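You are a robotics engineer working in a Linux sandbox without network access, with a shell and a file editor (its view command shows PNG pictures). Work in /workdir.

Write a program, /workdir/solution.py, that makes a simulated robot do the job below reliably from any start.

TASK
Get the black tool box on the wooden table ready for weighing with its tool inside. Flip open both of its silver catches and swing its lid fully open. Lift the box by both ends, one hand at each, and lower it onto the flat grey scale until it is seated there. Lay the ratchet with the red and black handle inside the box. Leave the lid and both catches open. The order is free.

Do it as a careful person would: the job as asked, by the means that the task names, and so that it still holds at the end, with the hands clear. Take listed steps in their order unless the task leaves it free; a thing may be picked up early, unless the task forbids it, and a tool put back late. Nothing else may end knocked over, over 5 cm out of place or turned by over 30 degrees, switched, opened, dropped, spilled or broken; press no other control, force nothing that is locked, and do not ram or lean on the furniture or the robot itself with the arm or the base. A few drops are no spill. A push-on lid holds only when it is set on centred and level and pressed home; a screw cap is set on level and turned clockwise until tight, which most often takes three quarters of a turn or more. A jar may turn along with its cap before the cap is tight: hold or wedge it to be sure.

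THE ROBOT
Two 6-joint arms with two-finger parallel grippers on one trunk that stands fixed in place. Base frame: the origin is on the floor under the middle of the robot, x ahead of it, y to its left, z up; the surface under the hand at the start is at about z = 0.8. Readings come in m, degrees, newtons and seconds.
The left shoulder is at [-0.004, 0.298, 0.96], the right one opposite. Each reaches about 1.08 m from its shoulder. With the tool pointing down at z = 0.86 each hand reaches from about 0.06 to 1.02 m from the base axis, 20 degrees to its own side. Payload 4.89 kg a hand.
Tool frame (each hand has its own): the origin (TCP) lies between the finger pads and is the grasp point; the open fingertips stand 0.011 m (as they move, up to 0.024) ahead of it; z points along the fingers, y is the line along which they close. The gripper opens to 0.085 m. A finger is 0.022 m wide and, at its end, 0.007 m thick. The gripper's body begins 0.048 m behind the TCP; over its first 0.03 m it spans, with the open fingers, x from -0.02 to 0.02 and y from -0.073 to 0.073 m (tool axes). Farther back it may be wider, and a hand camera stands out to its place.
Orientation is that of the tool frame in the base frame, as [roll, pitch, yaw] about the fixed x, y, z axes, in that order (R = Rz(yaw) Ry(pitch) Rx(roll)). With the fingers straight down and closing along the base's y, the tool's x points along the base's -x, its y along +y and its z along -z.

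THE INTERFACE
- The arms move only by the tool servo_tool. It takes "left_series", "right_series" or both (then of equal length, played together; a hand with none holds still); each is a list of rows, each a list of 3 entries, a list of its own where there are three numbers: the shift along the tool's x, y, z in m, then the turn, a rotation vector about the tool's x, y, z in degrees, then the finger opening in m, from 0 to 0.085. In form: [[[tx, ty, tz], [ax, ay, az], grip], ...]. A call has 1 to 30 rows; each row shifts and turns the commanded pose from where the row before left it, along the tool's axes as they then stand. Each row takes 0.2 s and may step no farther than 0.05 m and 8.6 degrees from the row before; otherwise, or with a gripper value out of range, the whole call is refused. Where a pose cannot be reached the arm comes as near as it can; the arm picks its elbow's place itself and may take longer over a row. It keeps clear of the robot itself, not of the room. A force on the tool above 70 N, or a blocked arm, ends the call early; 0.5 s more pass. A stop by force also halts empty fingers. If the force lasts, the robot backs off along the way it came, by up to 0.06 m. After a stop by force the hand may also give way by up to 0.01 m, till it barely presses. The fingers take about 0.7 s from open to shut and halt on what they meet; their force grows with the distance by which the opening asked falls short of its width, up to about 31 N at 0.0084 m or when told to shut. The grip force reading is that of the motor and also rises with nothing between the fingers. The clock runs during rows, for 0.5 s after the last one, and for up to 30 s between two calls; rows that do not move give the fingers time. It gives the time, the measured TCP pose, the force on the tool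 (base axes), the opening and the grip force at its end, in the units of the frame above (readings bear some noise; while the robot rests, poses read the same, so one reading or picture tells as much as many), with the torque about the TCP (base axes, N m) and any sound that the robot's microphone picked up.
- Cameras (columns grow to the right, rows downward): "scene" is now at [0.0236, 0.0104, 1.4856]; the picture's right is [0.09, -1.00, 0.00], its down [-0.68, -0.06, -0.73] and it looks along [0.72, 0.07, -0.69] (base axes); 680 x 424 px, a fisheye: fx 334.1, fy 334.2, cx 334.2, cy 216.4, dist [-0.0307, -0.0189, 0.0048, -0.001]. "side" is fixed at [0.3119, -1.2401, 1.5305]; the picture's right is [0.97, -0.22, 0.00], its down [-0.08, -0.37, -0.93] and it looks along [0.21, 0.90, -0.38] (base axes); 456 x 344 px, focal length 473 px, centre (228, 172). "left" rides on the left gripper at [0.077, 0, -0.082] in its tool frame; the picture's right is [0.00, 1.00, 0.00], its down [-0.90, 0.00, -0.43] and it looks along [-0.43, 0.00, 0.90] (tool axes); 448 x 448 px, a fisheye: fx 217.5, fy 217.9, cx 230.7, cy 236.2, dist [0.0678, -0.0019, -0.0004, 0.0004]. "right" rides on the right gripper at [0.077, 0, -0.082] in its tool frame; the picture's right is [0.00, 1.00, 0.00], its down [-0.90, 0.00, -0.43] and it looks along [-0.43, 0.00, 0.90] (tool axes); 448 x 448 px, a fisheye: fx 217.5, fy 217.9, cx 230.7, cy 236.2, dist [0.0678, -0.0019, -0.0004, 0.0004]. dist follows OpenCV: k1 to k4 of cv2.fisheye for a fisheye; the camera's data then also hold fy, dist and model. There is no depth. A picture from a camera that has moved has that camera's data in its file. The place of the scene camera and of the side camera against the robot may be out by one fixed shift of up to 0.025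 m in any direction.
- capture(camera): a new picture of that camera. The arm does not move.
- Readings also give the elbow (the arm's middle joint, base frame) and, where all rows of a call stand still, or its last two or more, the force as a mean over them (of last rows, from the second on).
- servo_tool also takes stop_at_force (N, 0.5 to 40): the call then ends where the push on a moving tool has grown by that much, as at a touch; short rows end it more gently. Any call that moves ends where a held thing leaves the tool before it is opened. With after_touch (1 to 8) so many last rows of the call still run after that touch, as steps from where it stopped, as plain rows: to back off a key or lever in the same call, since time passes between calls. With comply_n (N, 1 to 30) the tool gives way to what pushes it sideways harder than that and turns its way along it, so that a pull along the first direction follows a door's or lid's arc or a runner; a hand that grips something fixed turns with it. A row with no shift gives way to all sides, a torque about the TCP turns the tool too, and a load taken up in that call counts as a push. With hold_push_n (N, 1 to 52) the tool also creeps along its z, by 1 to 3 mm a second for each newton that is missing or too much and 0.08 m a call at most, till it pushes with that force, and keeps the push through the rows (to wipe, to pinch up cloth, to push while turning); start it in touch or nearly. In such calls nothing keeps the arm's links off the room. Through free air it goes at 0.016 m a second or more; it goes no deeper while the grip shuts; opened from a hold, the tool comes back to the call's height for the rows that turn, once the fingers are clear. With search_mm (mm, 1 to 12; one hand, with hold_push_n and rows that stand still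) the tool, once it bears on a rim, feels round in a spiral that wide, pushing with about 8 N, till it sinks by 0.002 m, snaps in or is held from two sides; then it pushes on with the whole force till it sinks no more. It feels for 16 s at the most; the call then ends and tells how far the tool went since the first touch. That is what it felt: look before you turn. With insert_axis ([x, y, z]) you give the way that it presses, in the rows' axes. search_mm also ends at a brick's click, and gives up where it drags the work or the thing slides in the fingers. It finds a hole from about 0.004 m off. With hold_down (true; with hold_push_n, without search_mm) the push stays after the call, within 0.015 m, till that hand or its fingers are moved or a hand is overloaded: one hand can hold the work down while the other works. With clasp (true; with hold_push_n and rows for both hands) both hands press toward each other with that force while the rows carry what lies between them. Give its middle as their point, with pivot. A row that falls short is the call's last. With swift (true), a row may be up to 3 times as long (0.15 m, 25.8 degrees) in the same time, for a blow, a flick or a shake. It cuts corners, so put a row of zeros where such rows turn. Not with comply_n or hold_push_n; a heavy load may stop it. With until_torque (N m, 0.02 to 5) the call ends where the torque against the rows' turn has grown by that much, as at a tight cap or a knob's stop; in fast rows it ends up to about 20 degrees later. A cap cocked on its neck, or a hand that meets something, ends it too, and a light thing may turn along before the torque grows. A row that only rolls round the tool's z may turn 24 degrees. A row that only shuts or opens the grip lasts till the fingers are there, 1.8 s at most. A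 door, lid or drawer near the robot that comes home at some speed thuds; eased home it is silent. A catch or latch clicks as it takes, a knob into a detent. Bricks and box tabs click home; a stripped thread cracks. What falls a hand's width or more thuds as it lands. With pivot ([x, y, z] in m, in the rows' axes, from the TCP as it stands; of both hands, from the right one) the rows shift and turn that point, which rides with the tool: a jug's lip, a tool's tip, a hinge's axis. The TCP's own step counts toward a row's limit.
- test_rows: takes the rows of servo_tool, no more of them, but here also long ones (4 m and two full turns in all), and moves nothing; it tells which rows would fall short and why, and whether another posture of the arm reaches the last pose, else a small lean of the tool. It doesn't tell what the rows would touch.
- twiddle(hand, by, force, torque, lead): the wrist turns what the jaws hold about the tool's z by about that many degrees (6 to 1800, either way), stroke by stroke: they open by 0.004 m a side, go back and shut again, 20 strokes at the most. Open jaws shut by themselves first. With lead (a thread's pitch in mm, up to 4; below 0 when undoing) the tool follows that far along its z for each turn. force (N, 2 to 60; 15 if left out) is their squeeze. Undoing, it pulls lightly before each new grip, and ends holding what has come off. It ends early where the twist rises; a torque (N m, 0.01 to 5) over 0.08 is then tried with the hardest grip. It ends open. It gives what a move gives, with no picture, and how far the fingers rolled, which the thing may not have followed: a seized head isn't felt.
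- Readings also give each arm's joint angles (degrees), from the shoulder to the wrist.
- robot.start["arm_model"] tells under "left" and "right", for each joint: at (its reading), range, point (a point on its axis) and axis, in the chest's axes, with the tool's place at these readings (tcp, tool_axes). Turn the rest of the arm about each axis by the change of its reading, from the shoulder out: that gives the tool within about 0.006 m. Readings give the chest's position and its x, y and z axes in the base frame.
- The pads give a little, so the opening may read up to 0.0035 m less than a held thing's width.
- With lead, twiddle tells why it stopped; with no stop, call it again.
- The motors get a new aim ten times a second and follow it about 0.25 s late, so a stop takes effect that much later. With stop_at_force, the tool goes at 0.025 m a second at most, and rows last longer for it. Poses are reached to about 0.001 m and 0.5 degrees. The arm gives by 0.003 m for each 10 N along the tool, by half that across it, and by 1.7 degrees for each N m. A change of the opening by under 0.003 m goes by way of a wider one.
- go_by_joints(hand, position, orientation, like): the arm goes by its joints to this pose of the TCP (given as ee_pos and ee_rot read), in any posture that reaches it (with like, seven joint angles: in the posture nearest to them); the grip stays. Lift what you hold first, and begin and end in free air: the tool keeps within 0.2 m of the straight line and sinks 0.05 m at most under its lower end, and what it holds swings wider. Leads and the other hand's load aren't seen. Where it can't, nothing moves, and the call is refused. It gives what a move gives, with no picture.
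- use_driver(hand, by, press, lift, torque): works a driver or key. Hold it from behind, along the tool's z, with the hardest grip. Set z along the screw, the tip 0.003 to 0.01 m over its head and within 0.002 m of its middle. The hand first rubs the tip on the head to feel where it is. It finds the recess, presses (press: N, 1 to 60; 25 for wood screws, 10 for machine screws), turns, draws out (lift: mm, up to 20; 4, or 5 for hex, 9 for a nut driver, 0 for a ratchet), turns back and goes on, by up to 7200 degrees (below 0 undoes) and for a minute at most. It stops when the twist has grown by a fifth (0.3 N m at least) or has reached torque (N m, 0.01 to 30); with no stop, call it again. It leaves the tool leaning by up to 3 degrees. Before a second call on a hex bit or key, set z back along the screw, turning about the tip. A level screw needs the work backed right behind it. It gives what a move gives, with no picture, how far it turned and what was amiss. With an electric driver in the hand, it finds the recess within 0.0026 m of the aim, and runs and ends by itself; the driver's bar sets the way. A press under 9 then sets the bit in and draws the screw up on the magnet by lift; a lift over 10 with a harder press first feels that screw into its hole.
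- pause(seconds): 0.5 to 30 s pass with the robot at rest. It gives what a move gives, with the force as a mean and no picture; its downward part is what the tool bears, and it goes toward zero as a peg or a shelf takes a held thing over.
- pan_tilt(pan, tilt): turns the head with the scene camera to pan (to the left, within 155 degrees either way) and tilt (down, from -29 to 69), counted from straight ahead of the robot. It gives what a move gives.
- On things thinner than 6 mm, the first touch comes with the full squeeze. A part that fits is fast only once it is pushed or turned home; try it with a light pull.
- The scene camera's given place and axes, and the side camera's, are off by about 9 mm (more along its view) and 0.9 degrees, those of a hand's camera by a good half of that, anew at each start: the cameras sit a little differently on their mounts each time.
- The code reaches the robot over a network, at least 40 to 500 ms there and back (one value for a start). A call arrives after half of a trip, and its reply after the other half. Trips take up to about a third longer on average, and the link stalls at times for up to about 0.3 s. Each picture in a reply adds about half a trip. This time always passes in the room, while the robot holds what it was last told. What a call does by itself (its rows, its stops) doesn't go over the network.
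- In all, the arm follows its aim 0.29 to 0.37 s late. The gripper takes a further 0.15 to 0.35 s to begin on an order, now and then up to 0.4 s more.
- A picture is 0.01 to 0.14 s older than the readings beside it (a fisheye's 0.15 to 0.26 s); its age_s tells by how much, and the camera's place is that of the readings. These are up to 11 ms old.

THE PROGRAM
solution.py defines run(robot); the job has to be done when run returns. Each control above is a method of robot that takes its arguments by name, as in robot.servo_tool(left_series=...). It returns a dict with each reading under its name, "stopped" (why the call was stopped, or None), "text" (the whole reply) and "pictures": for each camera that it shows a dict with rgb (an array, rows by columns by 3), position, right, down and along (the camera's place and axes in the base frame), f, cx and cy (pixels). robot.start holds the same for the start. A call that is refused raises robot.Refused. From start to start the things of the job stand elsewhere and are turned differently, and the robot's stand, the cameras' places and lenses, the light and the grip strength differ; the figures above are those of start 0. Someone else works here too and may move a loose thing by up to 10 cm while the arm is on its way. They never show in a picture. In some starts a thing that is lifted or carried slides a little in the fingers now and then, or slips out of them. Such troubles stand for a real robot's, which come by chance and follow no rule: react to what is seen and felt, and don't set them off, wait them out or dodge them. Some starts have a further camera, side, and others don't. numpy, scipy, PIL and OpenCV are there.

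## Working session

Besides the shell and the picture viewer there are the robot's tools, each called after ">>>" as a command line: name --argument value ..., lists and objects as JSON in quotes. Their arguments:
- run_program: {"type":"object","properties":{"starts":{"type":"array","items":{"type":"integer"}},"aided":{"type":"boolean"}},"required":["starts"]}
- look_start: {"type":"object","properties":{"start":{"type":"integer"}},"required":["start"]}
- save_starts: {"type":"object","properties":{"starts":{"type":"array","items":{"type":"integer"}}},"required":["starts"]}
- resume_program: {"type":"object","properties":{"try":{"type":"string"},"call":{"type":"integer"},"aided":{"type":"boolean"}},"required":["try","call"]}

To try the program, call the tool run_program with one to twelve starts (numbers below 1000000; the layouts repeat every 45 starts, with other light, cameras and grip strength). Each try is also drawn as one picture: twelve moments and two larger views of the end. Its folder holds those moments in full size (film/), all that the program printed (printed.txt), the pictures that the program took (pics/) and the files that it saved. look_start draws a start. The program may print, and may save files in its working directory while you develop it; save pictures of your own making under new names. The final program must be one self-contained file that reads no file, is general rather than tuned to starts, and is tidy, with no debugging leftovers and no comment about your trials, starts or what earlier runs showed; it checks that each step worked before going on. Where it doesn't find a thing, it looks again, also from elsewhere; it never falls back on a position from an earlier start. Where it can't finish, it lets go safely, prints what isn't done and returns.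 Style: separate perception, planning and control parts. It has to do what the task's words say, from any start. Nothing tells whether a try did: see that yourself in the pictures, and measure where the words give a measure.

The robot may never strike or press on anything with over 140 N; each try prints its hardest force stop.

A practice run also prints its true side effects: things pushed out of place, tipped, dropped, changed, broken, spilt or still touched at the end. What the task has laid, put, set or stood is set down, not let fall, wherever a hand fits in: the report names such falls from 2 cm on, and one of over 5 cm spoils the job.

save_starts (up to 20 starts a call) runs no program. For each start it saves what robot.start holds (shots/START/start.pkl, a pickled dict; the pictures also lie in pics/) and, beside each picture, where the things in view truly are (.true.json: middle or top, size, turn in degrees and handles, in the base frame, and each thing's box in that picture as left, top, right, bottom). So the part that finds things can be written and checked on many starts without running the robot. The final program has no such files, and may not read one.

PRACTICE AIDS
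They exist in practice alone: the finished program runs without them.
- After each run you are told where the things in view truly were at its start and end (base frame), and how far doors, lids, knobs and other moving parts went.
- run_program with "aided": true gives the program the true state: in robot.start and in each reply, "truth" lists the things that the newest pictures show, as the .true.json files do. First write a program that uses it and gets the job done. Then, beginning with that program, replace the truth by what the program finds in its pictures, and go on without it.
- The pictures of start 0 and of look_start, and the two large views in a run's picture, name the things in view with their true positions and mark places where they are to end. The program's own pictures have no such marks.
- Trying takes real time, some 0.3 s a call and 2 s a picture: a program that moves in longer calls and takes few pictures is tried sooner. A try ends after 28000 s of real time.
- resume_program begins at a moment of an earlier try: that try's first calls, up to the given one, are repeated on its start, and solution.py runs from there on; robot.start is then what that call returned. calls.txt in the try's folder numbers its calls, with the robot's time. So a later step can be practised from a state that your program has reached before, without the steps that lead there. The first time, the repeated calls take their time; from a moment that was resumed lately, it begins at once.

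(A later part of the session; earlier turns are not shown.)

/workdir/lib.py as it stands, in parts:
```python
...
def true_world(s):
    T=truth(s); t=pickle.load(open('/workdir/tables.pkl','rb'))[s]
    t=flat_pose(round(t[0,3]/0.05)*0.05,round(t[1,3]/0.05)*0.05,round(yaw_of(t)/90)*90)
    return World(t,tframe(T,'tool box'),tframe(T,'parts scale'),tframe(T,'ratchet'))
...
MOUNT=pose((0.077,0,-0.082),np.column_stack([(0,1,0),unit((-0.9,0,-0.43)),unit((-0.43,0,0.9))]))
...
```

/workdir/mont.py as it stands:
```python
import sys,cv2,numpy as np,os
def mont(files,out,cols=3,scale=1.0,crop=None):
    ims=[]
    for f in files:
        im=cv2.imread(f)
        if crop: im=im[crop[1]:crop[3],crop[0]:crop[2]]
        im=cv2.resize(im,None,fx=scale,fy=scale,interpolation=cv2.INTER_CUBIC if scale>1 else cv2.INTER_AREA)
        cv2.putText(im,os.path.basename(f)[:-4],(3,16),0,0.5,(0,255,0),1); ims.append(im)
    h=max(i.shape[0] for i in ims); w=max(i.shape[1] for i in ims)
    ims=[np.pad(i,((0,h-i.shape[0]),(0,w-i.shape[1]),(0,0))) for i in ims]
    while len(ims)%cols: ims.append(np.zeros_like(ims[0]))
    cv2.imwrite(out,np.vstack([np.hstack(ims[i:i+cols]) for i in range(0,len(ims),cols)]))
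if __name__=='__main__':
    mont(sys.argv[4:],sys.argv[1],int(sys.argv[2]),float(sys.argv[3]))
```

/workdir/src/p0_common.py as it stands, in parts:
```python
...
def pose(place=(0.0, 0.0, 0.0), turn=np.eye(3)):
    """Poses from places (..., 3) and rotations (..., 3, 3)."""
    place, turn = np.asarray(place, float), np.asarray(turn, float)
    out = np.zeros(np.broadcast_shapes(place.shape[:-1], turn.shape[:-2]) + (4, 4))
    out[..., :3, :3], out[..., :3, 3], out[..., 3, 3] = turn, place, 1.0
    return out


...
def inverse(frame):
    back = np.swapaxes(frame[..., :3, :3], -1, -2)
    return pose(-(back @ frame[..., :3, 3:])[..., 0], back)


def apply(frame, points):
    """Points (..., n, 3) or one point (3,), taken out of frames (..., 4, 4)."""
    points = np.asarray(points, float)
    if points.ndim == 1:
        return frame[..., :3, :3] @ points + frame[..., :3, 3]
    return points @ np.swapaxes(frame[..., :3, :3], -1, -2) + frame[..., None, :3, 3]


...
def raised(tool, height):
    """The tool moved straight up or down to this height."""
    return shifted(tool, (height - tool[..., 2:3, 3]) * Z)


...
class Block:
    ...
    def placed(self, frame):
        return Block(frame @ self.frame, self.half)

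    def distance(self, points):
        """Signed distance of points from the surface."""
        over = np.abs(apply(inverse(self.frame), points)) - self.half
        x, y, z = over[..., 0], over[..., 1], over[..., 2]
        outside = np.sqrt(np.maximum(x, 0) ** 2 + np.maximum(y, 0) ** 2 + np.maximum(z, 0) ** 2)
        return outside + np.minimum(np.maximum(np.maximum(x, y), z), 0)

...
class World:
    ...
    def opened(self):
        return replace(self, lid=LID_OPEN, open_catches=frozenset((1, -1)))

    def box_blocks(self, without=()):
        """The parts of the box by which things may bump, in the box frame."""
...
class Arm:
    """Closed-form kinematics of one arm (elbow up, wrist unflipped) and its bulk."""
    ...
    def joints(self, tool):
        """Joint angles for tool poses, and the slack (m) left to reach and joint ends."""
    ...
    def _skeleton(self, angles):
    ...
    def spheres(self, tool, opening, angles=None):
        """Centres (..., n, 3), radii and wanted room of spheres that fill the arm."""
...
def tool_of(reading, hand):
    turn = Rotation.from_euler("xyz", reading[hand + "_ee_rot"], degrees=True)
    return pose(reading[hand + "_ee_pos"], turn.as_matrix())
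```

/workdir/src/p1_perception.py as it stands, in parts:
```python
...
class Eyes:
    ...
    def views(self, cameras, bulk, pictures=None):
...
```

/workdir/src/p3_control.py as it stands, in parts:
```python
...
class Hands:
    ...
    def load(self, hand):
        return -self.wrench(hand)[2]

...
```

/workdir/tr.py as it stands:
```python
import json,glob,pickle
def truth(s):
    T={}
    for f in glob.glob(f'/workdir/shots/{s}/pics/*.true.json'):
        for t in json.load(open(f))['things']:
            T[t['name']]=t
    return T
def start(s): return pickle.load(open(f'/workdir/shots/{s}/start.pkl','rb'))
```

View /workdir/runs/013_start5/film.png

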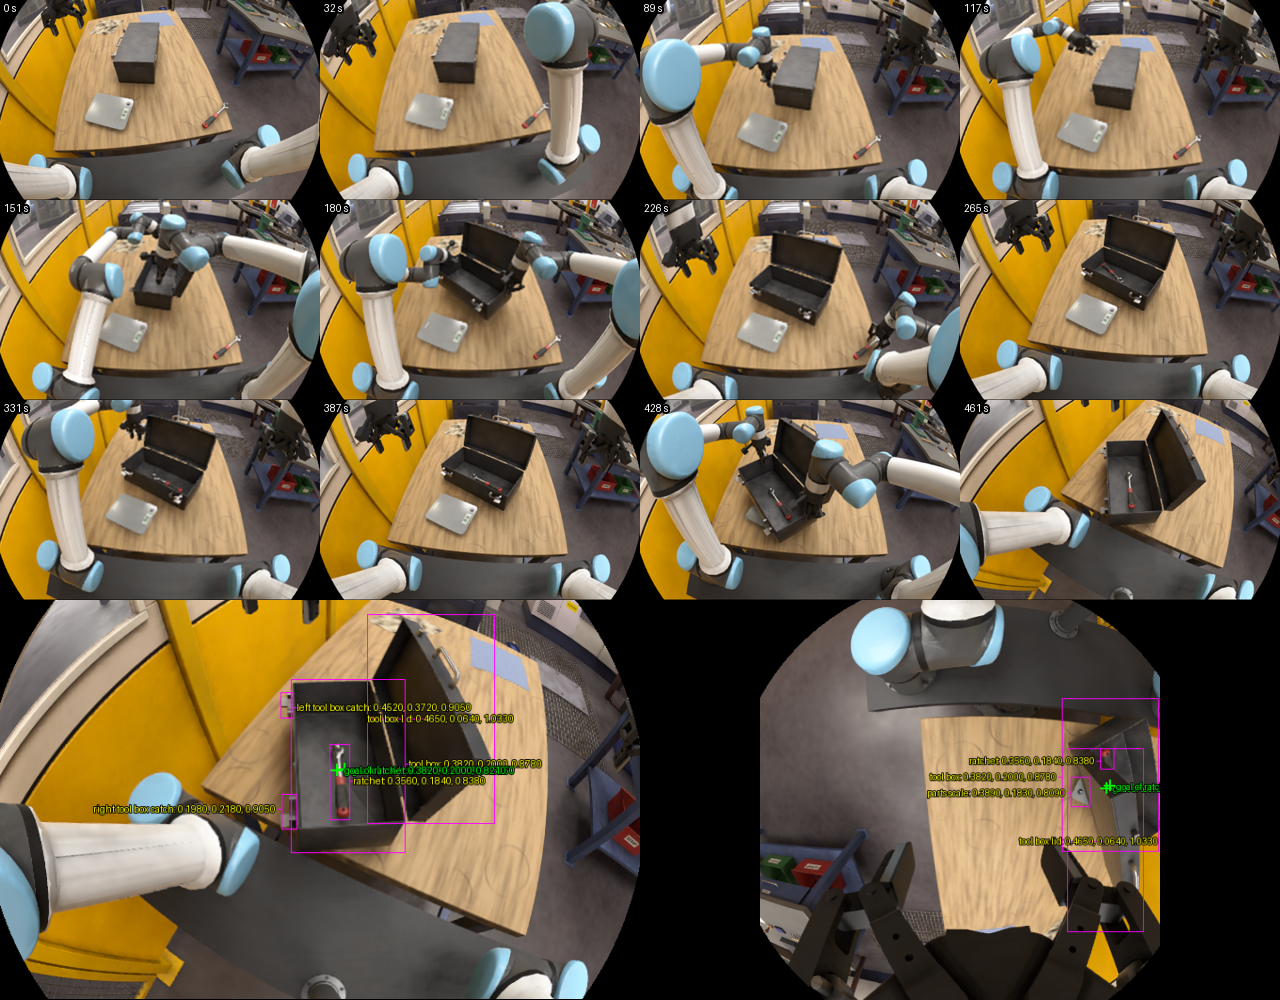

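```bash
cd /workdir; ls runs/013_start5/pics/*right.png | tr '\n' ' '; grep -n "pic right" runs/013_start5/trace.txt | tr '\n' ' '; f=($(ls runs/013_start5/pics/*right.png)); echo; python3 mont.py pics/a.png 4 1 ${f[@]:6:4}
```

```text
runs/013_start5/pics/000_right.png runs/013_start5/pics/012_right.png runs/013_start5/pics/016_right.png runs/013_start5/pics/022_right.png runs/013_start5/pics/059_right.png runs/013_start5/pics/086_right.png runs/013_start5/pics/090_right.png runs/013_start5/pics/092_right.png runs/013_start5/pics/101_right.png runs/013_start5/pics/115_right.png runs/013_start5/pics/142_right.png runs/013_start5/pics/171_right.png runs/013_start5/pics/176_right.png runs/013_start5/pics/202_right.png runs/013_start5/pics/208_right.png 18:  #9 pic right 21:  #12 pic right 31:  #17 pic right 81:  #45 pic right 110:  #67 pic right 117:  #70 pic right 120:  #72 pic right 129:  #79 pic right 148:  #92 pic right 194:  #116 pic right 230:  #143 pic right 248:  #148 pic right 285:  #174 pic right 294:  #180 pic right 
```

View /workdir/pics/a.png

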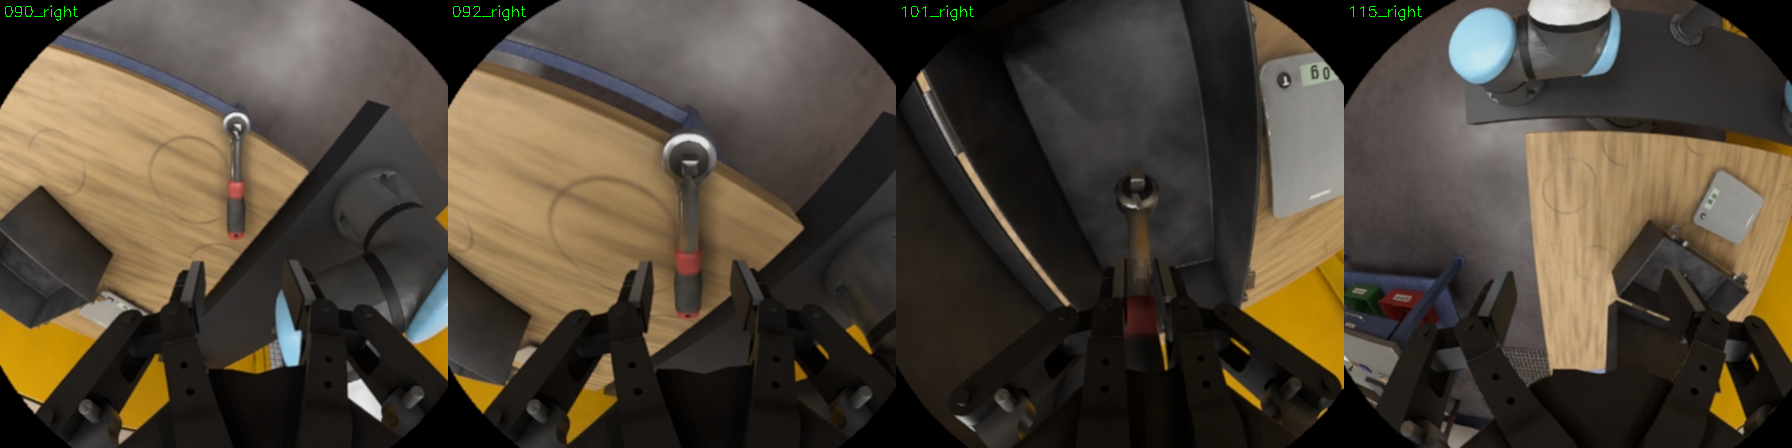

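```bash
cd /workdir; cat > t8.py <<'E'
from lib import *
rows=[]
for d in sorted(glob.glob('runs/01[123]_start*')):
    f=open(d+'/views.pkl','rb'); recs=[]
    while True:
        try: recs.append(pickle.load(f))
        except EOFError: break
    tr=open(d+'/trace.txt').read().split('\n')
    import re
    last=None
    for l in tr:
        m=re.match(r'  #(\d+) pic (\w+)',l)
        if m: last=int(m.group(1))
        m=re.match(r'Eyes.search_ratchet -> True in=(\w+) \((\S+) (\S+) (\S+)\) err\((\S+) (\S+) (\S+)\)',l)
        if m:
            rec=[r for r in recs if r['n']==last][-1]
            x,y,yaw,ex,ey,_=map(float,m.groups()[1:]); ax=np.array([np.cos(np.radians(yaw)),np.sin(np.radians(yaw))]); lat=np.array([-ax[1],ax[0]])
            if len(rec['cams'])==1:
                eye=rec['cams'][0][1][:3,3]; p=np.array([x,y])-0.04*ax; h=eye[2]-0.816
                rows.append((d[5:],m.group(1),h,(eye[:2]-p)@ax/h,(eye[:2]-p)@lat/h,np.array([ex,ey])@ax,np.array([ex,ey])@lat))
rows.sort(key=lambda r:r[3])
for r in rows: print('%-12s %-5s h %.2f slope %5.2f %5.2f  err along %5.1f lat %5.1f'%r)
E
python3 t8.py
python3 - <<'E'
from lib import *
r=pickle.load(open('shots/5/start.pkl','rb')); arm=Arm('right',r)
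p=json.load(open('runs/013_start5/pics/059_right.json'))
eye=pose(p['position'],np.column_stack([p['right'],p['down'],p['along']])); tool=eye@inverse(MOUNT)
w=true_world(5).opened()
for z in (1.026,0.96,0.907):
    t=raised(tool,z); ang=arm.joints(t)[0]; elbow,wrist,inward,axis,fingers=arm._skeleton(ang)
    ss=np.linspace(0,1,41); pts=elbow+ss[:,None]*(wrist-elbow)+0.007*inward
    for n,b in zip('floor front back e1 e2 lid handle c1 c2'.split(),w.box_blocks()):
        d=b.placed(w.box).distance(pts)
        if d.min()<0.09: print(z,n,'%.3f at %.2f'%(d.min(),ss[d.argmin()]),apply(inverse(w.box),pts[d.argmin()]))
    c,ra,wa=arm.spheres(t,0.045); print([(i,round(float(g),3)) for i,g in enumerate(np.min([b.placed(w.box).distance(c) for b in w.box_blocks()],0)-ra) if g<0.03 and i<21])
E
```

```text
[]
0.96 lid 0.087 at 1.00 [ 0.2422 -0.2334  0.3708]
[]
0.907 lid 0.059 at 1.00 [ 0.2422 -0.2334  0.3178]
[(15, 0.025), (16, 0.022)]Traceback (most recent call last):
  File "/workdir/t8.py", line 4, in <module>
    f=open(d+'/views.pkl','rb'); recs=[]
FileNotFoundError: [Errno 2] No such file or directory: 'runs/011_start0/views.pkl'
```

```bash
cd /workdir; sed -i "s/runs\/01\[123\]_start/runs\/01[23]_start/" t8.py; python3 t8.py; cp solution.py /tmp/solution_keep.py; cat src/p0_common.py > solution.py; cat >> solution.py <<'E'
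def run(robot):
    r = robot.pause(seconds=0.5)
    print(r['text'])
    for k in range(26):
        t = tool_of(r, 'right'); d = t[:3, :3].T @ np.array([0, 0, -0.005 if k > 1 else -0.005 - 0.0])
        r = robot.servo_tool(right_series=[[d.tolist(), [0, 0, 0], 0.045]] + [[[0, 0, 0], [0, 0, 0], 0.045]] * 2)
        print(r['right_ee_pos'], r['right_ee_rot'], r['right_joint angles'], r['right_elbow'], [l for l in r['text'].split('\n') if 'leant' in l or 'stopped' in l])
        if r['right_ee_pos'][2] < 0.908: break
    for c in ('scene', 'left', 'right'): robot.capture(camera=c)
E
```

```text
012_start43  False h 0.14 slope -0.21 -0.41  err along  -2.3 lat   1.2
012_start39  False h 0.15 slope -0.05 -0.00  err along  -2.0 lat  -1.0
012_start31  False h 0.14 slope -0.04  0.01  err along  -2.7 lat   0.5
013_start36  False h 0.14 slope -0.03  0.00  err along  -3.9 lat   0.8
012_start31  False h 0.15 slope -0.03 -0.00  err along  -3.0 lat   1.7
013_start11  False h 0.30 slope -0.02  0.01  err along  -2.8 lat   0.3
012_start43  False h 0.15 slope -0.02  0.01  err along  -1.4 lat   0.3
013_start25  False h 0.14 slope -0.02 -0.00  err along  -3.5 lat   0.7
013_start37  False h 0.14 slope -0.02 -0.00  err along  -3.5 lat  -0.2
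013_start11  False h 0.14 slope -0.02  0.01  err along  -2.1 lat   2.6
013_start8   True  h 0.29 slope -0.02  0.00  err along  -3.6 lat   0.3
013_start19  False h 0.14 slope -0.02 -0.01  err along  -2.7 lat   0.7
013_start5   True  h 0.30 slope -0.02  0.00  err along  -2.7 lat   0.8
013_start17  False h 0.29 slope -0.02 -0.00  err along  -2.8 lat  -0.1
013_start25  True  h 0.29 slope -0.01 -0.01  err along  -2.8 lat   2.5
012_start23  False h 0.29 slope -0.01  0.01  err along  -2.5 lat   1.3
013_start25  False h 0.29 slope -0.01 -0.00  err along  -4.2 lat   1.0
013_start19  True  h 0.29 slope -0.01  0.01  err along  -4.3 lat  -2.6
013_start37  True  h 0.29 slope -0.01 -0.00  err along  -4.0 lat   2.0
012_start43  False h 0.29 slope -0.01  0.02  err along  -3.4 lat   0.2
013_start37  False h 0.29 slope -0.01  0.01  err along  -4.6 lat   0.6
013_start17  True  h 0.29 slope -0.01 -0.00  err along  -3.4 lat   0.1
012_start43  False h 0.29 slope -0.01  0.00  err along  -2.2 lat   0.6
013_start11  True  h 0.31 slope -0.01  0.00  err along  -2.4 lat   0.3
013_start5   True  h 0.29 slope -0.01 -0.00  err along  -4.3 lat  -1.6
012_start39  False h 0.29 slope -0.01  0.01  err along  -3.7 lat  -0.4
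013_start37  False h 0.29 slope -0.01  0.00  err along  -4.2 lat   0.2
012_start39  True  h 0.29 slope -0.01 -0.01  err along  -2.3 lat  -0.8
012_start31  True  h 0.31 slope -0.01 -0.01  err along  -2.6 lat  -0.2
012_start7   True  h 0.29 slope -0.01  0.00  err along  -3.9 lat  -1.7
012_start0   False h 0.29 slope -0.00 -0.00  err along  -1.8 lat  -0.7
013_start5   True  h 0.15 slope -0.00 -0.00  err along  -3.5 lat   1.7
012_start7   False h 0.14 slope -0.00 -0.01  err along  -4.0 lat   0.2
012_start0   True  h 0.31 slope -0.00 -0.01  err along  -3.0 lat   1.2
013_start17  False h 0.14 slope -0.00 -0.00  err along  -4.1 lat   1.2
012_start23  False h 0.14 slope  0.00 -0.01  err along  -2.0 lat   1.5
012_start7   False h 0.29 slope  0.00  0.01  err along  -3.5 lat  -0.1
013_start19  False h 0.29 slope  0.00 -0.01  err along  -2.7 lat   0.7
012_start43  True  h 0.31 slope  0.00 -0.01  err along  -3.9 lat   0.3
013_start36  True  h 0.29 slope  0.00 -0.00  err along  -3.9 lat   0.4
013_start8   False h 0.14 slope  0.00  0.02  err along  -4.9 lat   0.2
012_start31  False h 0.29 slope  0.01 -0.01  err along  -5.1 lat  -0.3
012_start0   False h 0.14 slope  0.01 -0.01  err along  -3.4 lat   0.6
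013_start36  False h 0.29 slope  0.01  0.00  err along  -4.5 lat   1.9
012_start31  False h 0.29 slope  0.01 -0.01  err along  -3.8 lat   0.6
013_start8   False h 0.29 slope  0.01 -0.01  err along  -3.1 lat   0.2
013_start17  True  h 0.29 slope  0.10  0.59  err along  -4.1 lat   0.5
013_start8   True  h 0.31 slope  0.12  0.27  err along  -3.3 lat   0.7
012_start0   True  h 0.33 slope  0.24 -0.25  err along  -7.0 lat   0.8
013_start8   True  h 0.30 slope  0.34  0.46  err along  -5.4 lat   2.9
013_start41  True  h 0.31 slope  0.46 -0.04  err along  -7.1 lat   1.1
012_start21  True  h 0.31 slope  0.47 -0.03  err along  -7.5 lat   0.3
013_start44  True  h 0.31 slope  0.49 -0.01  err along  -6.9 lat   2.1
012_start23  True  h 0.29 slope  0.50 -0.01  err along  -6.2 lat   0.8
012_start40  True  h 0.29 slope  0.50  0.02  err along  -7.2 lat  -1.3
013_start1   True  h 0.29 slope  0.51 -0.01  err along  -5.0 lat   0.4
013_start1   False h 0.29 slope  0.51 -0.00  err along  -6.0 lat   0.6
012_start23  False h 0.29 slope  0.51 -0.00  err along  -6.3 lat   1.3
012_start21  False h 0.29 slope  0.53 -0.01  err along  -6.9 lat   0.9
012_start40  False h 0.29 slope  0.53 -0.01  err along  -7.9 lat   2.1
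013_start41  False h 0.29 slope  0.53 -0.01  err along  -6.3 lat  -0.4
013_start44  False h 0.29 slope  0.54  0.01  err along  -6.9 lat  -0.9
013_start44  False h 0.29 slope  0.54  0.01  err along  -5.7 lat  -0.3
013_start36  True  h 0.35 slope  0.57 -0.16  err along  -6.8 lat   1.3
013_start5   False h 0.27 slope  0.67  0.01  err along  -5.6 lat  -0.6
012_start40  False h 0.15 slope  1.07  0.02  err along -15.3 lat   1.2
013_start41  False h 0.14 slope  1.09 -0.02  err along -12.6 lat   0.2
013_start44  False h 0.14 slope  1.09 -0.02  err along -12.4 lat  -0.1
012_start21  False h 0.15 slope  1.10  0.02  err along -14.4 lat   0.3
013_start1   False h 0.14 slope  1.11  0.01  err along -11.8 lat   0.4
013_start44  False h 0.14 slope  1.11 -0.01  err along -11.9 lat   0.2
012_start23  False h 0.14 slope  1.13  0.03  err along -13.6 lat  -0.5
013_start5   False h 0.12 slope  1.48  0.01  err along -13.8 lat  -1.3
```

>>> resume_program --try "runs/013_start5" --call 45

```text
start 5: the program ran to its end; ended at 188 s after 28 calls; force stops 0; side effects: tool box lid is still touched; picture: runs/014_start5/film.png
truly, at the start (base frame, m): left tool box catch middle [0.89, 0.075, 0.918], turned to 0.0 degrees (shut 0.0, open 80.0); right tool box catch middle [0.639, 0.13, 0.918], turned to 0.0 degrees (shut 0.0, open 80.0); tool box lid middle [0.742, -0.002, 0.952], turned to -0.0 degrees (shut 0.0, open 105.0); tool box middle [0.741, -0.006, 0.86], turned -102.0 degrees; parts scale middle [0.389, 0.183, 0.809], turned -21.0 degrees; ratchet middle [0.288, -0.332, 0.816], turned -60.0 degrees
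truly, at the end (base frame, m): left tool box catch middle [0.909, 0.069, 0.887], turned to 80.0 degrees (shut 0.0, open 80.0); right tool box catch middle [0.62, 0.134, 0.887], turned to 80.0 degrees (shut 0.0, open 80.0); tool box lid middle [0.706, -0.158, 1.017], turned to 102.7 degrees (shut 0.0, open 105.0); tool box middle [0.74, -0.007, 0.86], turned -103.0 degrees; parts scale middle [0.389, 0.183, 0.809], turned -21.0 degrees; ratchet middle [0.288, -0.332, 0.816], turned -60.0 degrees; inside of the tool box top [0.74, -0.007, 0.803], turned -103.0 degrees; parts scale tare button middle [0.41, 0.083, 0.819], slid to -0.0 (shut 0.0, open 0.002); shop rag middle [1.281, -0.171, 0.801], its own corners [[1.117, -0.045, 0.802], [1.154, -0.325, 0.802], [1.436, -0.293, 0.801], [1.399, -0.014, 0.801]], 100% lying open
truly, parts that move: left tool box catch turns from 0 (shut) to 80 (open) degrees: 0 at the start, 0 to 80 on the way, 80 at the end; right tool box catch turns from 0 (shut) to 80 (open) degrees: 0 at the start, 0 to 80 on the way, 80 at the end; tool box lid turns from 0 (shut) to 105 (open) degrees: -0 at the start, -0 to 105 on the way, 102.7 at the end; parts scale tare button slides from 0 (shut) to 2 (open) mm: -0 at the start, -0 to -0 on the way, -0 at the end
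, 132.2] [0.1491, -0.3631, 1.3719] []
[0.537, -0.0057, 0.9967] [170.1, -9.9, 77.2] [28.4, 14.4, 0.0, 100.5, 128.8, 89.2, 132.2] [0.1489, -0.3636, 1.3719] []
[0.537, -0.0057, 0.9913] [170.1, -9.9, 77.2] [28.4, 14.7, 0.0, 100.9, 129.5, 89.2, 132.2] [0.1513, -0.3627, 1.3707] []
[0.5371, -0.0059, 0.9865] [170.0, -9.9, 77.2] [28.4, 15.0, 0.0, 101.3, 130.3, 89.2, 132.2] [0.1536, -0.3633, 1.372] []
[0.537, -0.0058, 0.9813] [170.1, -9.9, 77.2] [28.4, 15.3, 0.0, 101.7, 131.0, 89.2, 132.2] [0.1544, -0.3616, 1.3675] []
[0.537, -0.0058, 0.9767] [170.1, -9.9, 77.2] [28.4, 15.6, 0.0, 102.1, 131.7, 89.2, 132.2] [0.1551, -0.3609, 1.3723] []
[0.537, -0.0057, 0.9717] [170.1, -9.9, 77.2] [28.4, 15.9, 0.0, 102.5, 132.4, 89.2, 132.2] [0.1569, -0.3581, 1.3684] []
[0.5371, -0.0059, 0.9666] [170.1, -9.9, 77.2] [28.4, 16.2, 0.0, 102.9, 133.1, 89.2, 132.2] [0.1586, -0.3564, 1.3698] []
[0.537, -0.0058, 0.9614] [170.0, -9.9, 77.2] [28.4, 16.6, 0.0, 103.3, 133.8, 89.2, 132.2] [0.1635, -0.3561, 1.3657] []
[0.5371, -0.0057, 0.9565] [170.1, -9.9, 77.2] [28.4, 16.9, 0.0, 103.7, 134.6, 89.2, 132.2] [0.165, -0.3564, 1.3642] []
[0.537, -0.0058, 0.9515] [170.1, -9.9, 77.2] [28.4, 17.3, 0.0, 104.0, 135.3, 89.2, 132.2] [0.1703, -0.3536, 1.3653] []
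[0.5372, -0.006, 0.9461] [170.1, -9.9, 77.2] [28.4, 17.7, 0.0, 104.4, 136.0, 89.2, 132.2] [0.171, -0.3545, 1.3649] []
[0.5374, -0.0057, 0.9412] [170.1, -9.9, 77.2] [28.4, 18.0, 0.0, 104.7, 136.7, 89.2, 132.2] [0.1748, -0.3522, 1.3633] []
[0.5372, -0.0058, 0.9364] [170.0, -9.9, 77.2] [28.4, 18.4, 0.0, 105.1, 137.5, 89.2, 132.2] [0.1743, -0.3472, 1.3646] []
[0.5374, -0.0058, 0.9312] [170.1, -9.9, 77.2] [28.4, 18.8, 0.0, 105.4, 138.2, 89.2, 132.2] [0.1782, -0.3491, 1.3634] []
[0.5372, -0.0059, 0.9268] [170.0, -9.9, 77.2] [28.4, 19.2, 0.0, 105.7, 138.9, 89.2, 132.2] [0.181, -0.3474, 1.3603] ['the right forearm leant on something, up to 6 N']
[0.5377, -0.0058, 0.9229] [169.9, -10.0, 77.2] [28.4, 19.5, 0.0, 105.9, 139.6, 89.2, 132.2] [0.1843, -0.3462, 1.3632] ['the right forearm leant on something, up to 12 N']
[0.5378, -0.006, 0.9163] [170.0, -9.9, 77.2] [28.4, 20.1, 0.0, 106.2, 140.3, 89.2, 132.1] [0.1848, -0.3456, 1.3606] ['the right forearm leant on something, up to 16 N']
[0.5376, -0.0061, 0.911] [170.0, -9.9, 77.2] [28.4, 20.5, 0.0, 106.6, 141.1, 89.2, 132.1] [0.1857, -0.3432, 1.36] ['the right forearm leant on something, up to 5 N']
[0.5376, -0.0062, 0.9057] [170.1, -9.9, 77.2] [28.4, 20.9, 0.0, 106.9, 141.8, 89.2, 132.1] [0.1912, -0.342, 1.3556] []
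```

```bash
cd /workdir; ls; wc -l src/*; cat build.sh; ls runs | tail -20
```

```text
build.sh
cam.py
dev.py
e1.py
exp_slide.py
explib.py
g1.py
g2.py
g3.py
g4.py
g5.py
lib.py
mont.py
o1.txt
o2.txt
pics
runs
shots
solution.py
src
start0
t1.py
t2.py
t3.py
t4.py
t5.py
t6.py
t7.py
t8.py
t_kin.py
tables.pkl
tr.py
   411 src/p0_common.py
   569 src/p1_perception.py
   626 src/p2_planning.py
   235 src/p3_control.py
   299 src/p4_job.py
  2140 total
#!/bin/bash
cd /workdir; cat src/p*.py > solution.py; for f in "$@"; do cat $f >> solution.py; done; python3 -c "import ast;ast.parse(open('solution.py').read())" && wc -l solution.py
012_start37
012_start39
012_start40
012_start43
012_start5
012_start7
012_start8
013_start1
013_start11
013_start17
013_start18
013_start19
013_start25
013_start36
013_start37
013_start41
013_start44
013_start5
013_start8
014_start5
```

```bash
cd /workdir; cat src/p0*
```

```text
"""Open a tool box, lay a ratchet in it and set it on a scale with both hands.

The file has five parts: shapes and geometry, perception, planning, control
and the job itself. Poses are 4 x 4 matrices in the base frame, lengths are
metres and angles are degrees unless a name or a comment says otherwise.
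"""
import functools
import itertools
from dataclasses import dataclass, replace

import cv2
import numpy as np
from scipy.spatial.transform import Rotation

# =============================================================================
# Shapes and geometry
# =============================================================================

HANDS = ("left", "right")
X, Y, Z = np.eye(3)

TABLE_Z = 0.8
TABLE_HALF = (0.65, 0.45)       # the fence runs along the table's +y edge
FENCE_GAP = 0.133               # from that edge to the fence's panels
POST_GAP = 0.110                # and to its posts
POSTS = (-0.45, 0.38)           # where these stand along the edge

# Box frame: origin under the middle of its floor, catches toward -x.
BOX_HALF = (0.1, 0.2)
BOX_RIM = 0.12
BOX_TOP = 0.163
BOX_WALL = 0.004
BOX_WEIGHT = 22.0
HINGE = np.array([0.102, 0.0, 0.121])
LID_OPEN = 105.0
LID_BAR = np.array([-0.128, 0.0, 0.141])
OPEN_BALANCE = 0.043            # x of the open box's centre of mass

# Scale frame: origin on the table under its middle.
SCALE_HALF = (0.085, 0.11)
SCALE_TOP = 0.018
TARE = np.array([0.055, -0.086, SCALE_TOP])
TARE_RADIUS = 0.010

# Ratchet frame: origin on the table under its middle, head toward +x.
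RATCHET_HALF = (0.1, 0.017)
RATCHET_TOP = 0.032

FULL_OPENING = 0.085
ROW_LENGTH = 0.045
ROW_TURN = 8.0


class Setback(Exception):
    """A step did not work out; the job looks again and goes on from there."""


class Stuck(Setback):
    """The lid is still held by a catch."""


def unit(v):
    v = np.asarray(v, float)
    return v / np.linalg.norm(v, axis=-1, keepdims=True)


def pose(place=(0.0, 0.0, 0.0), turn=np.eye(3)):
    """Poses from places (..., 3) and rotations (..., 3, 3)."""
    place, turn = np.asarray(place, float), np.asarray(turn, float)
    out = np.zeros(np.broadcast_shapes(place.shape[:-1], turn.shape[:-2]) + (4, 4))
    out[..., :3, :3], out[..., :3, 3], out[..., 3, 3] = turn, place, 1.0
    return out


def about(axis, angle):
    """Rotations by one or many angles about an axis."""
    angle = np.radians(np.asarray(angle, float))
    turns = Rotation.from_rotvec(angle.reshape(-1, 1) * unit(axis)).as_matrix()
    return turns.reshape(angle.shape + (3, 3))


def aimed(z_axis, x_hint):
    """Rotations with the given z axis and their x axis nearest to the hint."""
    z_axis, x_hint = np.broadcast_arrays(unit(z_axis), np.asarray(x_hint, float))
    y_axis = unit(np.cross(z_axis, x_hint))
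    return np.stack([np.cross(y_axis, z_axis), y_axis, z_axis], -1)


def flat_pose(x, y, yaw, z=TABLE_Z):
    return pose(np.stack(np.broadcast_arrays(x, y, z), -1), about(Z, yaw))


def yaw_of(frame):
    return np.degrees(np.arctan2(frame[..., 1, 0], frame[..., 0, 0]))


def wrapped(angle):
    return (angle + 180.0) % 360.0 - 180.0


def inverse(frame):
    back = np.swapaxes(frame[..., :3, :3], -1, -2)
    return pose(-(back @ frame[..., :3, 3:])[..., 0], back)


def apply(frame, points):
    """Points (..., n, 3) or one point (3,), taken out of frames (..., 4, 4)."""
    points = np.asarray(points, float)
    if points.ndim == 1:
        return frame[..., :3, :3] @ points + frame[..., :3, 3]
    return points @ np.swapaxes(frame[..., :3, :3], -1, -2) + frame[..., None, :3, 3]


def shifted(frame, by):
    """The frame moved by a vector given in the axes of its parent."""
    return pose(frame[..., :3, 3] + by, frame[..., :3, :3])


def raised(tool, height):
    """The tool moved straight up or down to this height."""
    return shifted(tool, (height - tool[..., 2:3, 3]) * Z)


def backed(tool, by):
    """The tool drawn back along its fingers."""
    return shifted(tool, -by * tool[..., :3, 2])


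def apart(a, b):
    """Distance and angle between two poses."""
    turn = Rotation.from_matrix(a[:3, :3].T @ b[:3, :3]).magnitude()
    return np.linalg.norm(a[:3, 3] - b[:3, 3]), np.degrees(turn)


def between(a, b, shares):
    """Poses on the straight way from a to b."""
    shares = np.asarray(shares, float)[:, None]
    turn = Rotation.from_matrix(a[:3, :3].T @ b[:3, :3]).as_rotvec()
    return pose(a[:3, 3] + shares * (b[:3, 3] - a[:3, 3]),
                a[:3, :3] @ Rotation.from_rotvec(shares * turn).as_matrix())


def steps_between(a, b, length, angle):
    distance, turn = apart(a, b)
    return max(1, int(np.ceil(max(distance / length, turn / angle))))


def filled(waypoints, length=0.025, angle=8.0):
    """The waypoints with poses added so that no step is longer than given."""
    out = [waypoints[0][None]]
    for a, b in zip(waypoints, waypoints[1:]):
        count = steps_between(a, b, length, angle)
        out.append(between(a, b, np.arange(1, count + 1) / count))
    return np.concatenate(out)


def swung(angle):
    """What turns the shut lid to this angle, in the box frame."""
    turn = about(Y, angle)
    return pose(HINGE - turn @ HINGE, turn)


def lattice(xs, ys, z=0.0):
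    return np.stack(np.broadcast_arrays(*np.meshgrid(xs, ys), z), -1).reshape(-1, 3)


def patch(half, count):
    """Points that cover a level rectangle."""
    return lattice(np.linspace(-half[0], half[0], count[0]), np.linspace(-half[1], half[1], count[1]))


def border(half, count):
    """Points along the sides of a level rectangle."""
    points = patch(half, count)
    return points[(np.abs(points[:, :2]) > np.asarray(half) - 1e-9).any(1)]


@dataclass
class Block:
    """A cuboid: the pose of its middle and its half sizes."""
    frame: np.ndarray
    half: np.ndarray

    @classmethod
    def spanning(cls, xs, ys, zs):
        ends = np.array([xs, ys, zs], float)
        return cls(pose(ends.mean(1)), np.abs(ends[:, 1] - ends[:, 0]) / 2)

    def placed(self, frame):
        return Block(frame @ self.frame, self.half)

    def distance(self, points):
        """Signed distance of points from the surface."""
        over = np.abs(apply(inverse(self.frame), points)) - self.half
        x, y, z = over[..., 0], over[..., 1], over[..., 2]
        outside = np.sqrt(np.maximum(x, 0) ** 2 + np.maximum(y, 0) ** 2 + np.maximum(z, 0) ** 2)
        return outside + np.minimum(np.maximum(np.maximum(x, y), z), 0)

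    def hides(self, eye, points, inset=0.002):
        """Whether the block lies between the eye and each point."""
        into = inverse(self.frame)
        start = apply(into, eye)
        way = apply(into, points) - start + 1e-9
        half = np.maximum(self.half - inset, 1e-4)
        low, high = (-half - start) / way, (half - start) / way
        enter, leave = np.minimum(low, high).max(-1), np.maximum(low, high).min(-1)
        return (enter < leave) & (enter < 1) & (leave > 0)

    def surface_points(self, spacing=0.04):
        axes = [np.linspace(-h, h, max(2, int(np.ceil(2 * h / spacing)) + 1)) for h in self.half]
        grid = np.stack(np.meshgrid(*axes), -1).reshape(-1, 3)
        return apply(self.frame, grid[(np.abs(grid) > self.half - 1e-9).any(1)])


def slab(half, zs):
    return Block.spanning((-half[0], half[0]), (-half[1], half[1]), zs)


BODY = slab(BOX_HALF, (0.0, BOX_RIM))
LID = slab(BOX_HALF, (BOX_RIM, BOX_TOP))
SHUT_BOX = slab(BOX_HALF, (0.0, BOX_TOP))
LID_HANDLE = Block.spanning((-0.134, -0.1), (-0.05, 0.05), (0.135, 0.147))
SCALE = slab(SCALE_HALF, (0.0, SCALE_TOP))
RATCHET = slab(RATCHET_HALF, (0.0, RATCHET_TOP))


def catch_block(side, is_open):
    ys, zs = ((0.11, 0.184), (0.07, 0.113)) if is_open else ((0.108, 0.139), (0.08, 0.153))
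    return Block.spanning((-0.133, -0.1), side * np.array(ys), zs)


def wall_blocks():
    """The floor and the four walls of the box's body, by name."""
    (dx, dy), zs = BOX_HALF, (0.0, BOX_RIM)
    return {
        "floor": slab(BOX_HALF, (0.0, BOX_WALL)),
        "front": Block.spanning((-dx, BOX_WALL - dx), (-dy, dy), zs),
        "back": Block.spanning((dx - BOX_WALL, dx), (-dy, dy), zs),
        "end+1": Block.spanning((-dx, dx), (dy - BOX_WALL, dy), zs),
        "end-1": Block.spanning((-dx, dx), (-dy, BOX_WALL - dy), zs),
    }


def stays_off(boxes, block, frame, room):
    """For poses of the box, whether its footprint keeps this far from a thing on the table."""
    points = apply(inverse(boxes) @ frame, patch(block.half, (9, 9)))
    return slab(BOX_HALF, (-1.0, 1.0)).distance(points).min(-1) > room


@dataclass
class World:
    """What is known of the things: their poses and how far the job has come."""
    table: np.ndarray = None
    box: np.ndarray = None
    scale: np.ndarray = None
    ratchet: np.ndarray = None
    open_catches: frozenset = frozenset()
    lid: float = 0.0
    ratchet_inside: bool = False
    on_scale: bool = False
    bare: object = None         # tells for points whether the table is bare there

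    def opened(self):
        return replace(self, lid=LID_OPEN, open_catches=frozenset((1, -1)))

    def box_blocks(self, without=()):
        """The parts of the box by which things may bump, in the box frame."""
        parts = wall_blocks() if self.lid else {"body": BODY}
        parts["lid"] = LID.placed(swung(self.lid))
        parts["handle"] = LID_HANDLE.placed(swung(self.lid))
        for side in (1, -1):
            parts[f"catch{side:+d}"] = catch_block(side, side in self.open_catches)
        return [block for name, block in parts.items() if name not in without]

    def fence_blocks(self):
        if self.table is None:
            return []
        edge, zs = TABLE_HALF[1], (-0.8, 2.0)
        blocks = [Block.spanning((-3, 3), (edge + FENCE_GAP, 2), zs)]
        blocks += [Block.spanning((x - 0.05, x + 0.05), (edge + POST_GAP, 2), zs) for x in POSTS]
        return [block.placed(self.table) for block in blocks]

    def loose_blocks(self, without=()):
        """The scale and the ratchet, in the base frame."""
        things = (("scale", SCALE, self.scale), ("ratchet", RATCHET, self.ratchet))
        return [block.placed(frame) for name, block, frame in things
                if frame is not None and name not in without]


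def fingertip(opening):
    """How far the fingertips stand ahead of the TCP at this opening."""
    return np.sqrt(0.057 ** 2 - (opening / 2 - 0.006) ** 2) - 0.0328


def hand_spheres(opening):
    """Spheres (x, y, z, radius, room wanted) that fill a hand; its camera comes last."""
    half, tip = opening / 2, fingertip(opening)
    finger = [(x, half + 0.0035, tip - back, 0.004, 0.001)
              for x in (-0.007, 0.007) for back in (0.004, 0.019, 0.034)]
    finger += [(0.0, half + 0.012, tip - 0.038, 0.011, 0.002)]
    finger += [(x, half + 0.009, tip - 0.047, 0.008, 0.002) for x in (-0.012, 0.012)]
    finger += [(x, half + 0.023, tip - 0.054, 0.011, 0.003) for x in (-0.009, 0.009)]
    finger += [(0.0, 0.053 + 0.16 * half, -0.064 - 0.5 * half, 0.015, 0.004),
               (0.0, 0.018, -0.075, 0.023, 0.004)]
    spheres = finger + [(x, -y, z, radius, room) for x, y, z, radius, room in finger]
    spheres += [(0.0, 0.0, z, 0.041, 0.006) for z in (-0.115, -0.15, -0.195)]
    spheres += [(-0.038, 0.0, -0.093, 0.016, 0.002)]
    spheres += [(0.05, 0.0, -0.11, 0.02, 0.006), (0.082, 0.0, -0.093, 0.028, 0.006)]
    return np.array(spheres)


class Arm:
    """Closed-form kinematics of one arm (elbow up, wrist unflipped) and its bulk."""

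    LINK_RADII = np.array([0.06] * 3 + [0.052] * 4 + [0.062] * 3 + [0.044] * 5 + [0.045] * 6)
    LINK_ROOM = 0.01

    def __init__(self, hand, reading):
        model = reading["arm_model"][hand]
        points, axes = np.array(model["point"]), np.array(model["axis"])
        normal = unit(axes[1])

        def across(a, b):
            return np.linalg.norm(np.cross(b - a, normal))

        self.hand = hand
        self.side = 1 if hand == "left" else -1
        self.shoulder = points[0] + reading["chest position"]
        self.upper = across(points[1], points[3])
        self.fore = across(points[3], points[4])
        self.offset = abs((points[5] - points[0]) @ normal)
        self.wrist = (points[6] - points[5]) @ axes[5] * self.side
        self.tool = np.linalg.norm(model["tcp"] - points[5] - self.side * self.wrist * axes[5])
        self.limits = np.array(model["range"])[[0, 1, 3, 4, 5, 6]]
        self.limits[4] = (20.0, 160.0)

    def _plane(self, heading):
        zero = np.zeros_like(heading)
        return (np.stack([np.cos(heading), np.sin(heading), zero], -1),
                np.stack([-np.sin(heading), np.cos(heading), zero], -1))

    def joints(self, tool):
        """Joint angles for tool poses, and the slack (m) left to reach and joint ends."""
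        fingers = tool[..., :3, 2]
        centre = tool[..., :3, 3] - self.tool * fingers - self.shoulder
        radius = np.hypot(centre[..., 0], centre[..., 1])
        heading = np.arctan2(centre[..., 1], centre[..., 0])
        heading = heading + self.side * np.arcsin(np.minimum(self.offset / (radius + 1e-9), 1))
        ahead, normal = self._plane(heading)
        bend = np.arccos(np.clip(-self.side * (fingers * normal).sum(-1), -1, 1))
        pitch = np.arctan2(-(fingers * ahead).sum(-1), -fingers[..., 2])
        out = (centre * ahead).sum(-1) - self.wrist * np.cos(pitch)
        up = centre[..., 2] + self.wrist * np.sin(pitch)
        span = np.hypot(out, up)
        elbow = np.arccos(np.clip((span ** 2 - self.upper ** 2 - self.fore ** 2)
                                  / (2 * self.upper * self.fore), -1, 1))
        lean = np.arctan2(out, up) - np.arctan2(self.fore * np.sin(elbow),
                                                self.upper + self.fore * np.cos(elbow))
        axis = np.cos(pitch)[..., None] * ahead - np.sin(pitch)[..., None] * Z
        roll = np.arctan2(-self.side * (axis * tool[..., :3, 1]).sum(-1),
                          -(axis * tool[..., :3, 0]).sum(-1))
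        angles = np.degrees(np.stack(
            [-self.side * heading, lean, elbow, lean + elbow - pitch, bend, roll], -1))
        to_ends = np.minimum(angles - self.limits[:, 0], self.limits[:, 1] - angles).min(-1)
        slack = np.minimum(self.upper + self.fore - 0.008 - span, 0.003 * (to_ends - 5))
        return angles, np.minimum(slack, radius - self.offset - 0.04)

    def _skeleton(self, angles):
        q = np.radians(angles)
        ahead, normal = self._plane(-self.side * q[..., 0])
        q = q[..., None]
        lean, reach = q[..., 1, :], q[..., 1, :] + q[..., 2, :]
        pitch = reach - q[..., 3, :]
        elbow = self.shoulder + self.upper * (np.sin(lean) * ahead + np.cos(lean) * Z)
        wrist = elbow + self.fore * (np.sin(reach) * ahead + np.cos(reach) * Z)
        axis = np.cos(pitch) * ahead - np.sin(pitch) * Z
        inward = -self.side * normal
        fingers = (-np.sin(q[..., 4, :]) * (np.sin(pitch) * ahead + np.cos(pitch) * Z)
                   + np.cos(q[..., 4, :]) * inward)
        return elbow, wrist, inward, axis, fingers

    def tool_pose(self, angles):
        _, wrist, inward, axis, fingers = self._skeleton(angles)
        roll = np.radians(angles[..., 5:6])
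        x_axis = -np.cos(roll) * axis + self.side * np.sin(roll) * np.cross(fingers, axis)
        place = wrist + self.offset * inward + self.wrist * axis + self.tool * fingers
        return pose(place, aimed(fingers, x_axis))

    def spheres(self, tool, opening, angles=None):
        """Centres (..., n, 3), radii and wanted room of spheres that fill the arm."""
        if angles is None:
            angles = self.joints(tool)[0]
        elbow, wrist, inward, axis, fingers = self._skeleton(angles)
        root = self.shoulder + 0 * elbow
        corner = wrist + self.offset * inward
        links = [root - 0.1 * Z, root, root + 0.15 * inward]
        links += [root + 0.138 * inward + s * (elbow - root) for s in (0.2, 0.4, 0.6, 0.8)]
        links += [elbow + s * inward for s in (0.15, 0.08, 0.01)]
        links += [elbow + 0.007 * inward + s * (wrist - elbow) for s in (0.2, 0.38, 0.55, 0.7, 0.85)]
        links += [wrist - 0.018 * inward, wrist + 0.055 * inward, corner - 0.015 * axis,
                  corner + 0.05 * axis, corner + self.wrist * axis - 0.02 * fingers,
                  corner + self.wrist * axis + 0.02 * fingers]
        hand = hand_spheres(opening)
        centres = np.concatenate([np.stack(links, -2), apply(tool, hand[:, :3])], -2)
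        room = np.concatenate([np.full(len(links), self.LINK_ROOM), hand[:, 4]])
        return centres, np.concatenate([self.LINK_RADII, hand[:, 3]]), room


def tool_of(reading, hand):
    turn = Rotation.from_euler("xyz", reading[hand + "_ee_rot"], degrees=True)
    return pose(reading[hand + "_ee_pos"], turn.as_matrix())
```

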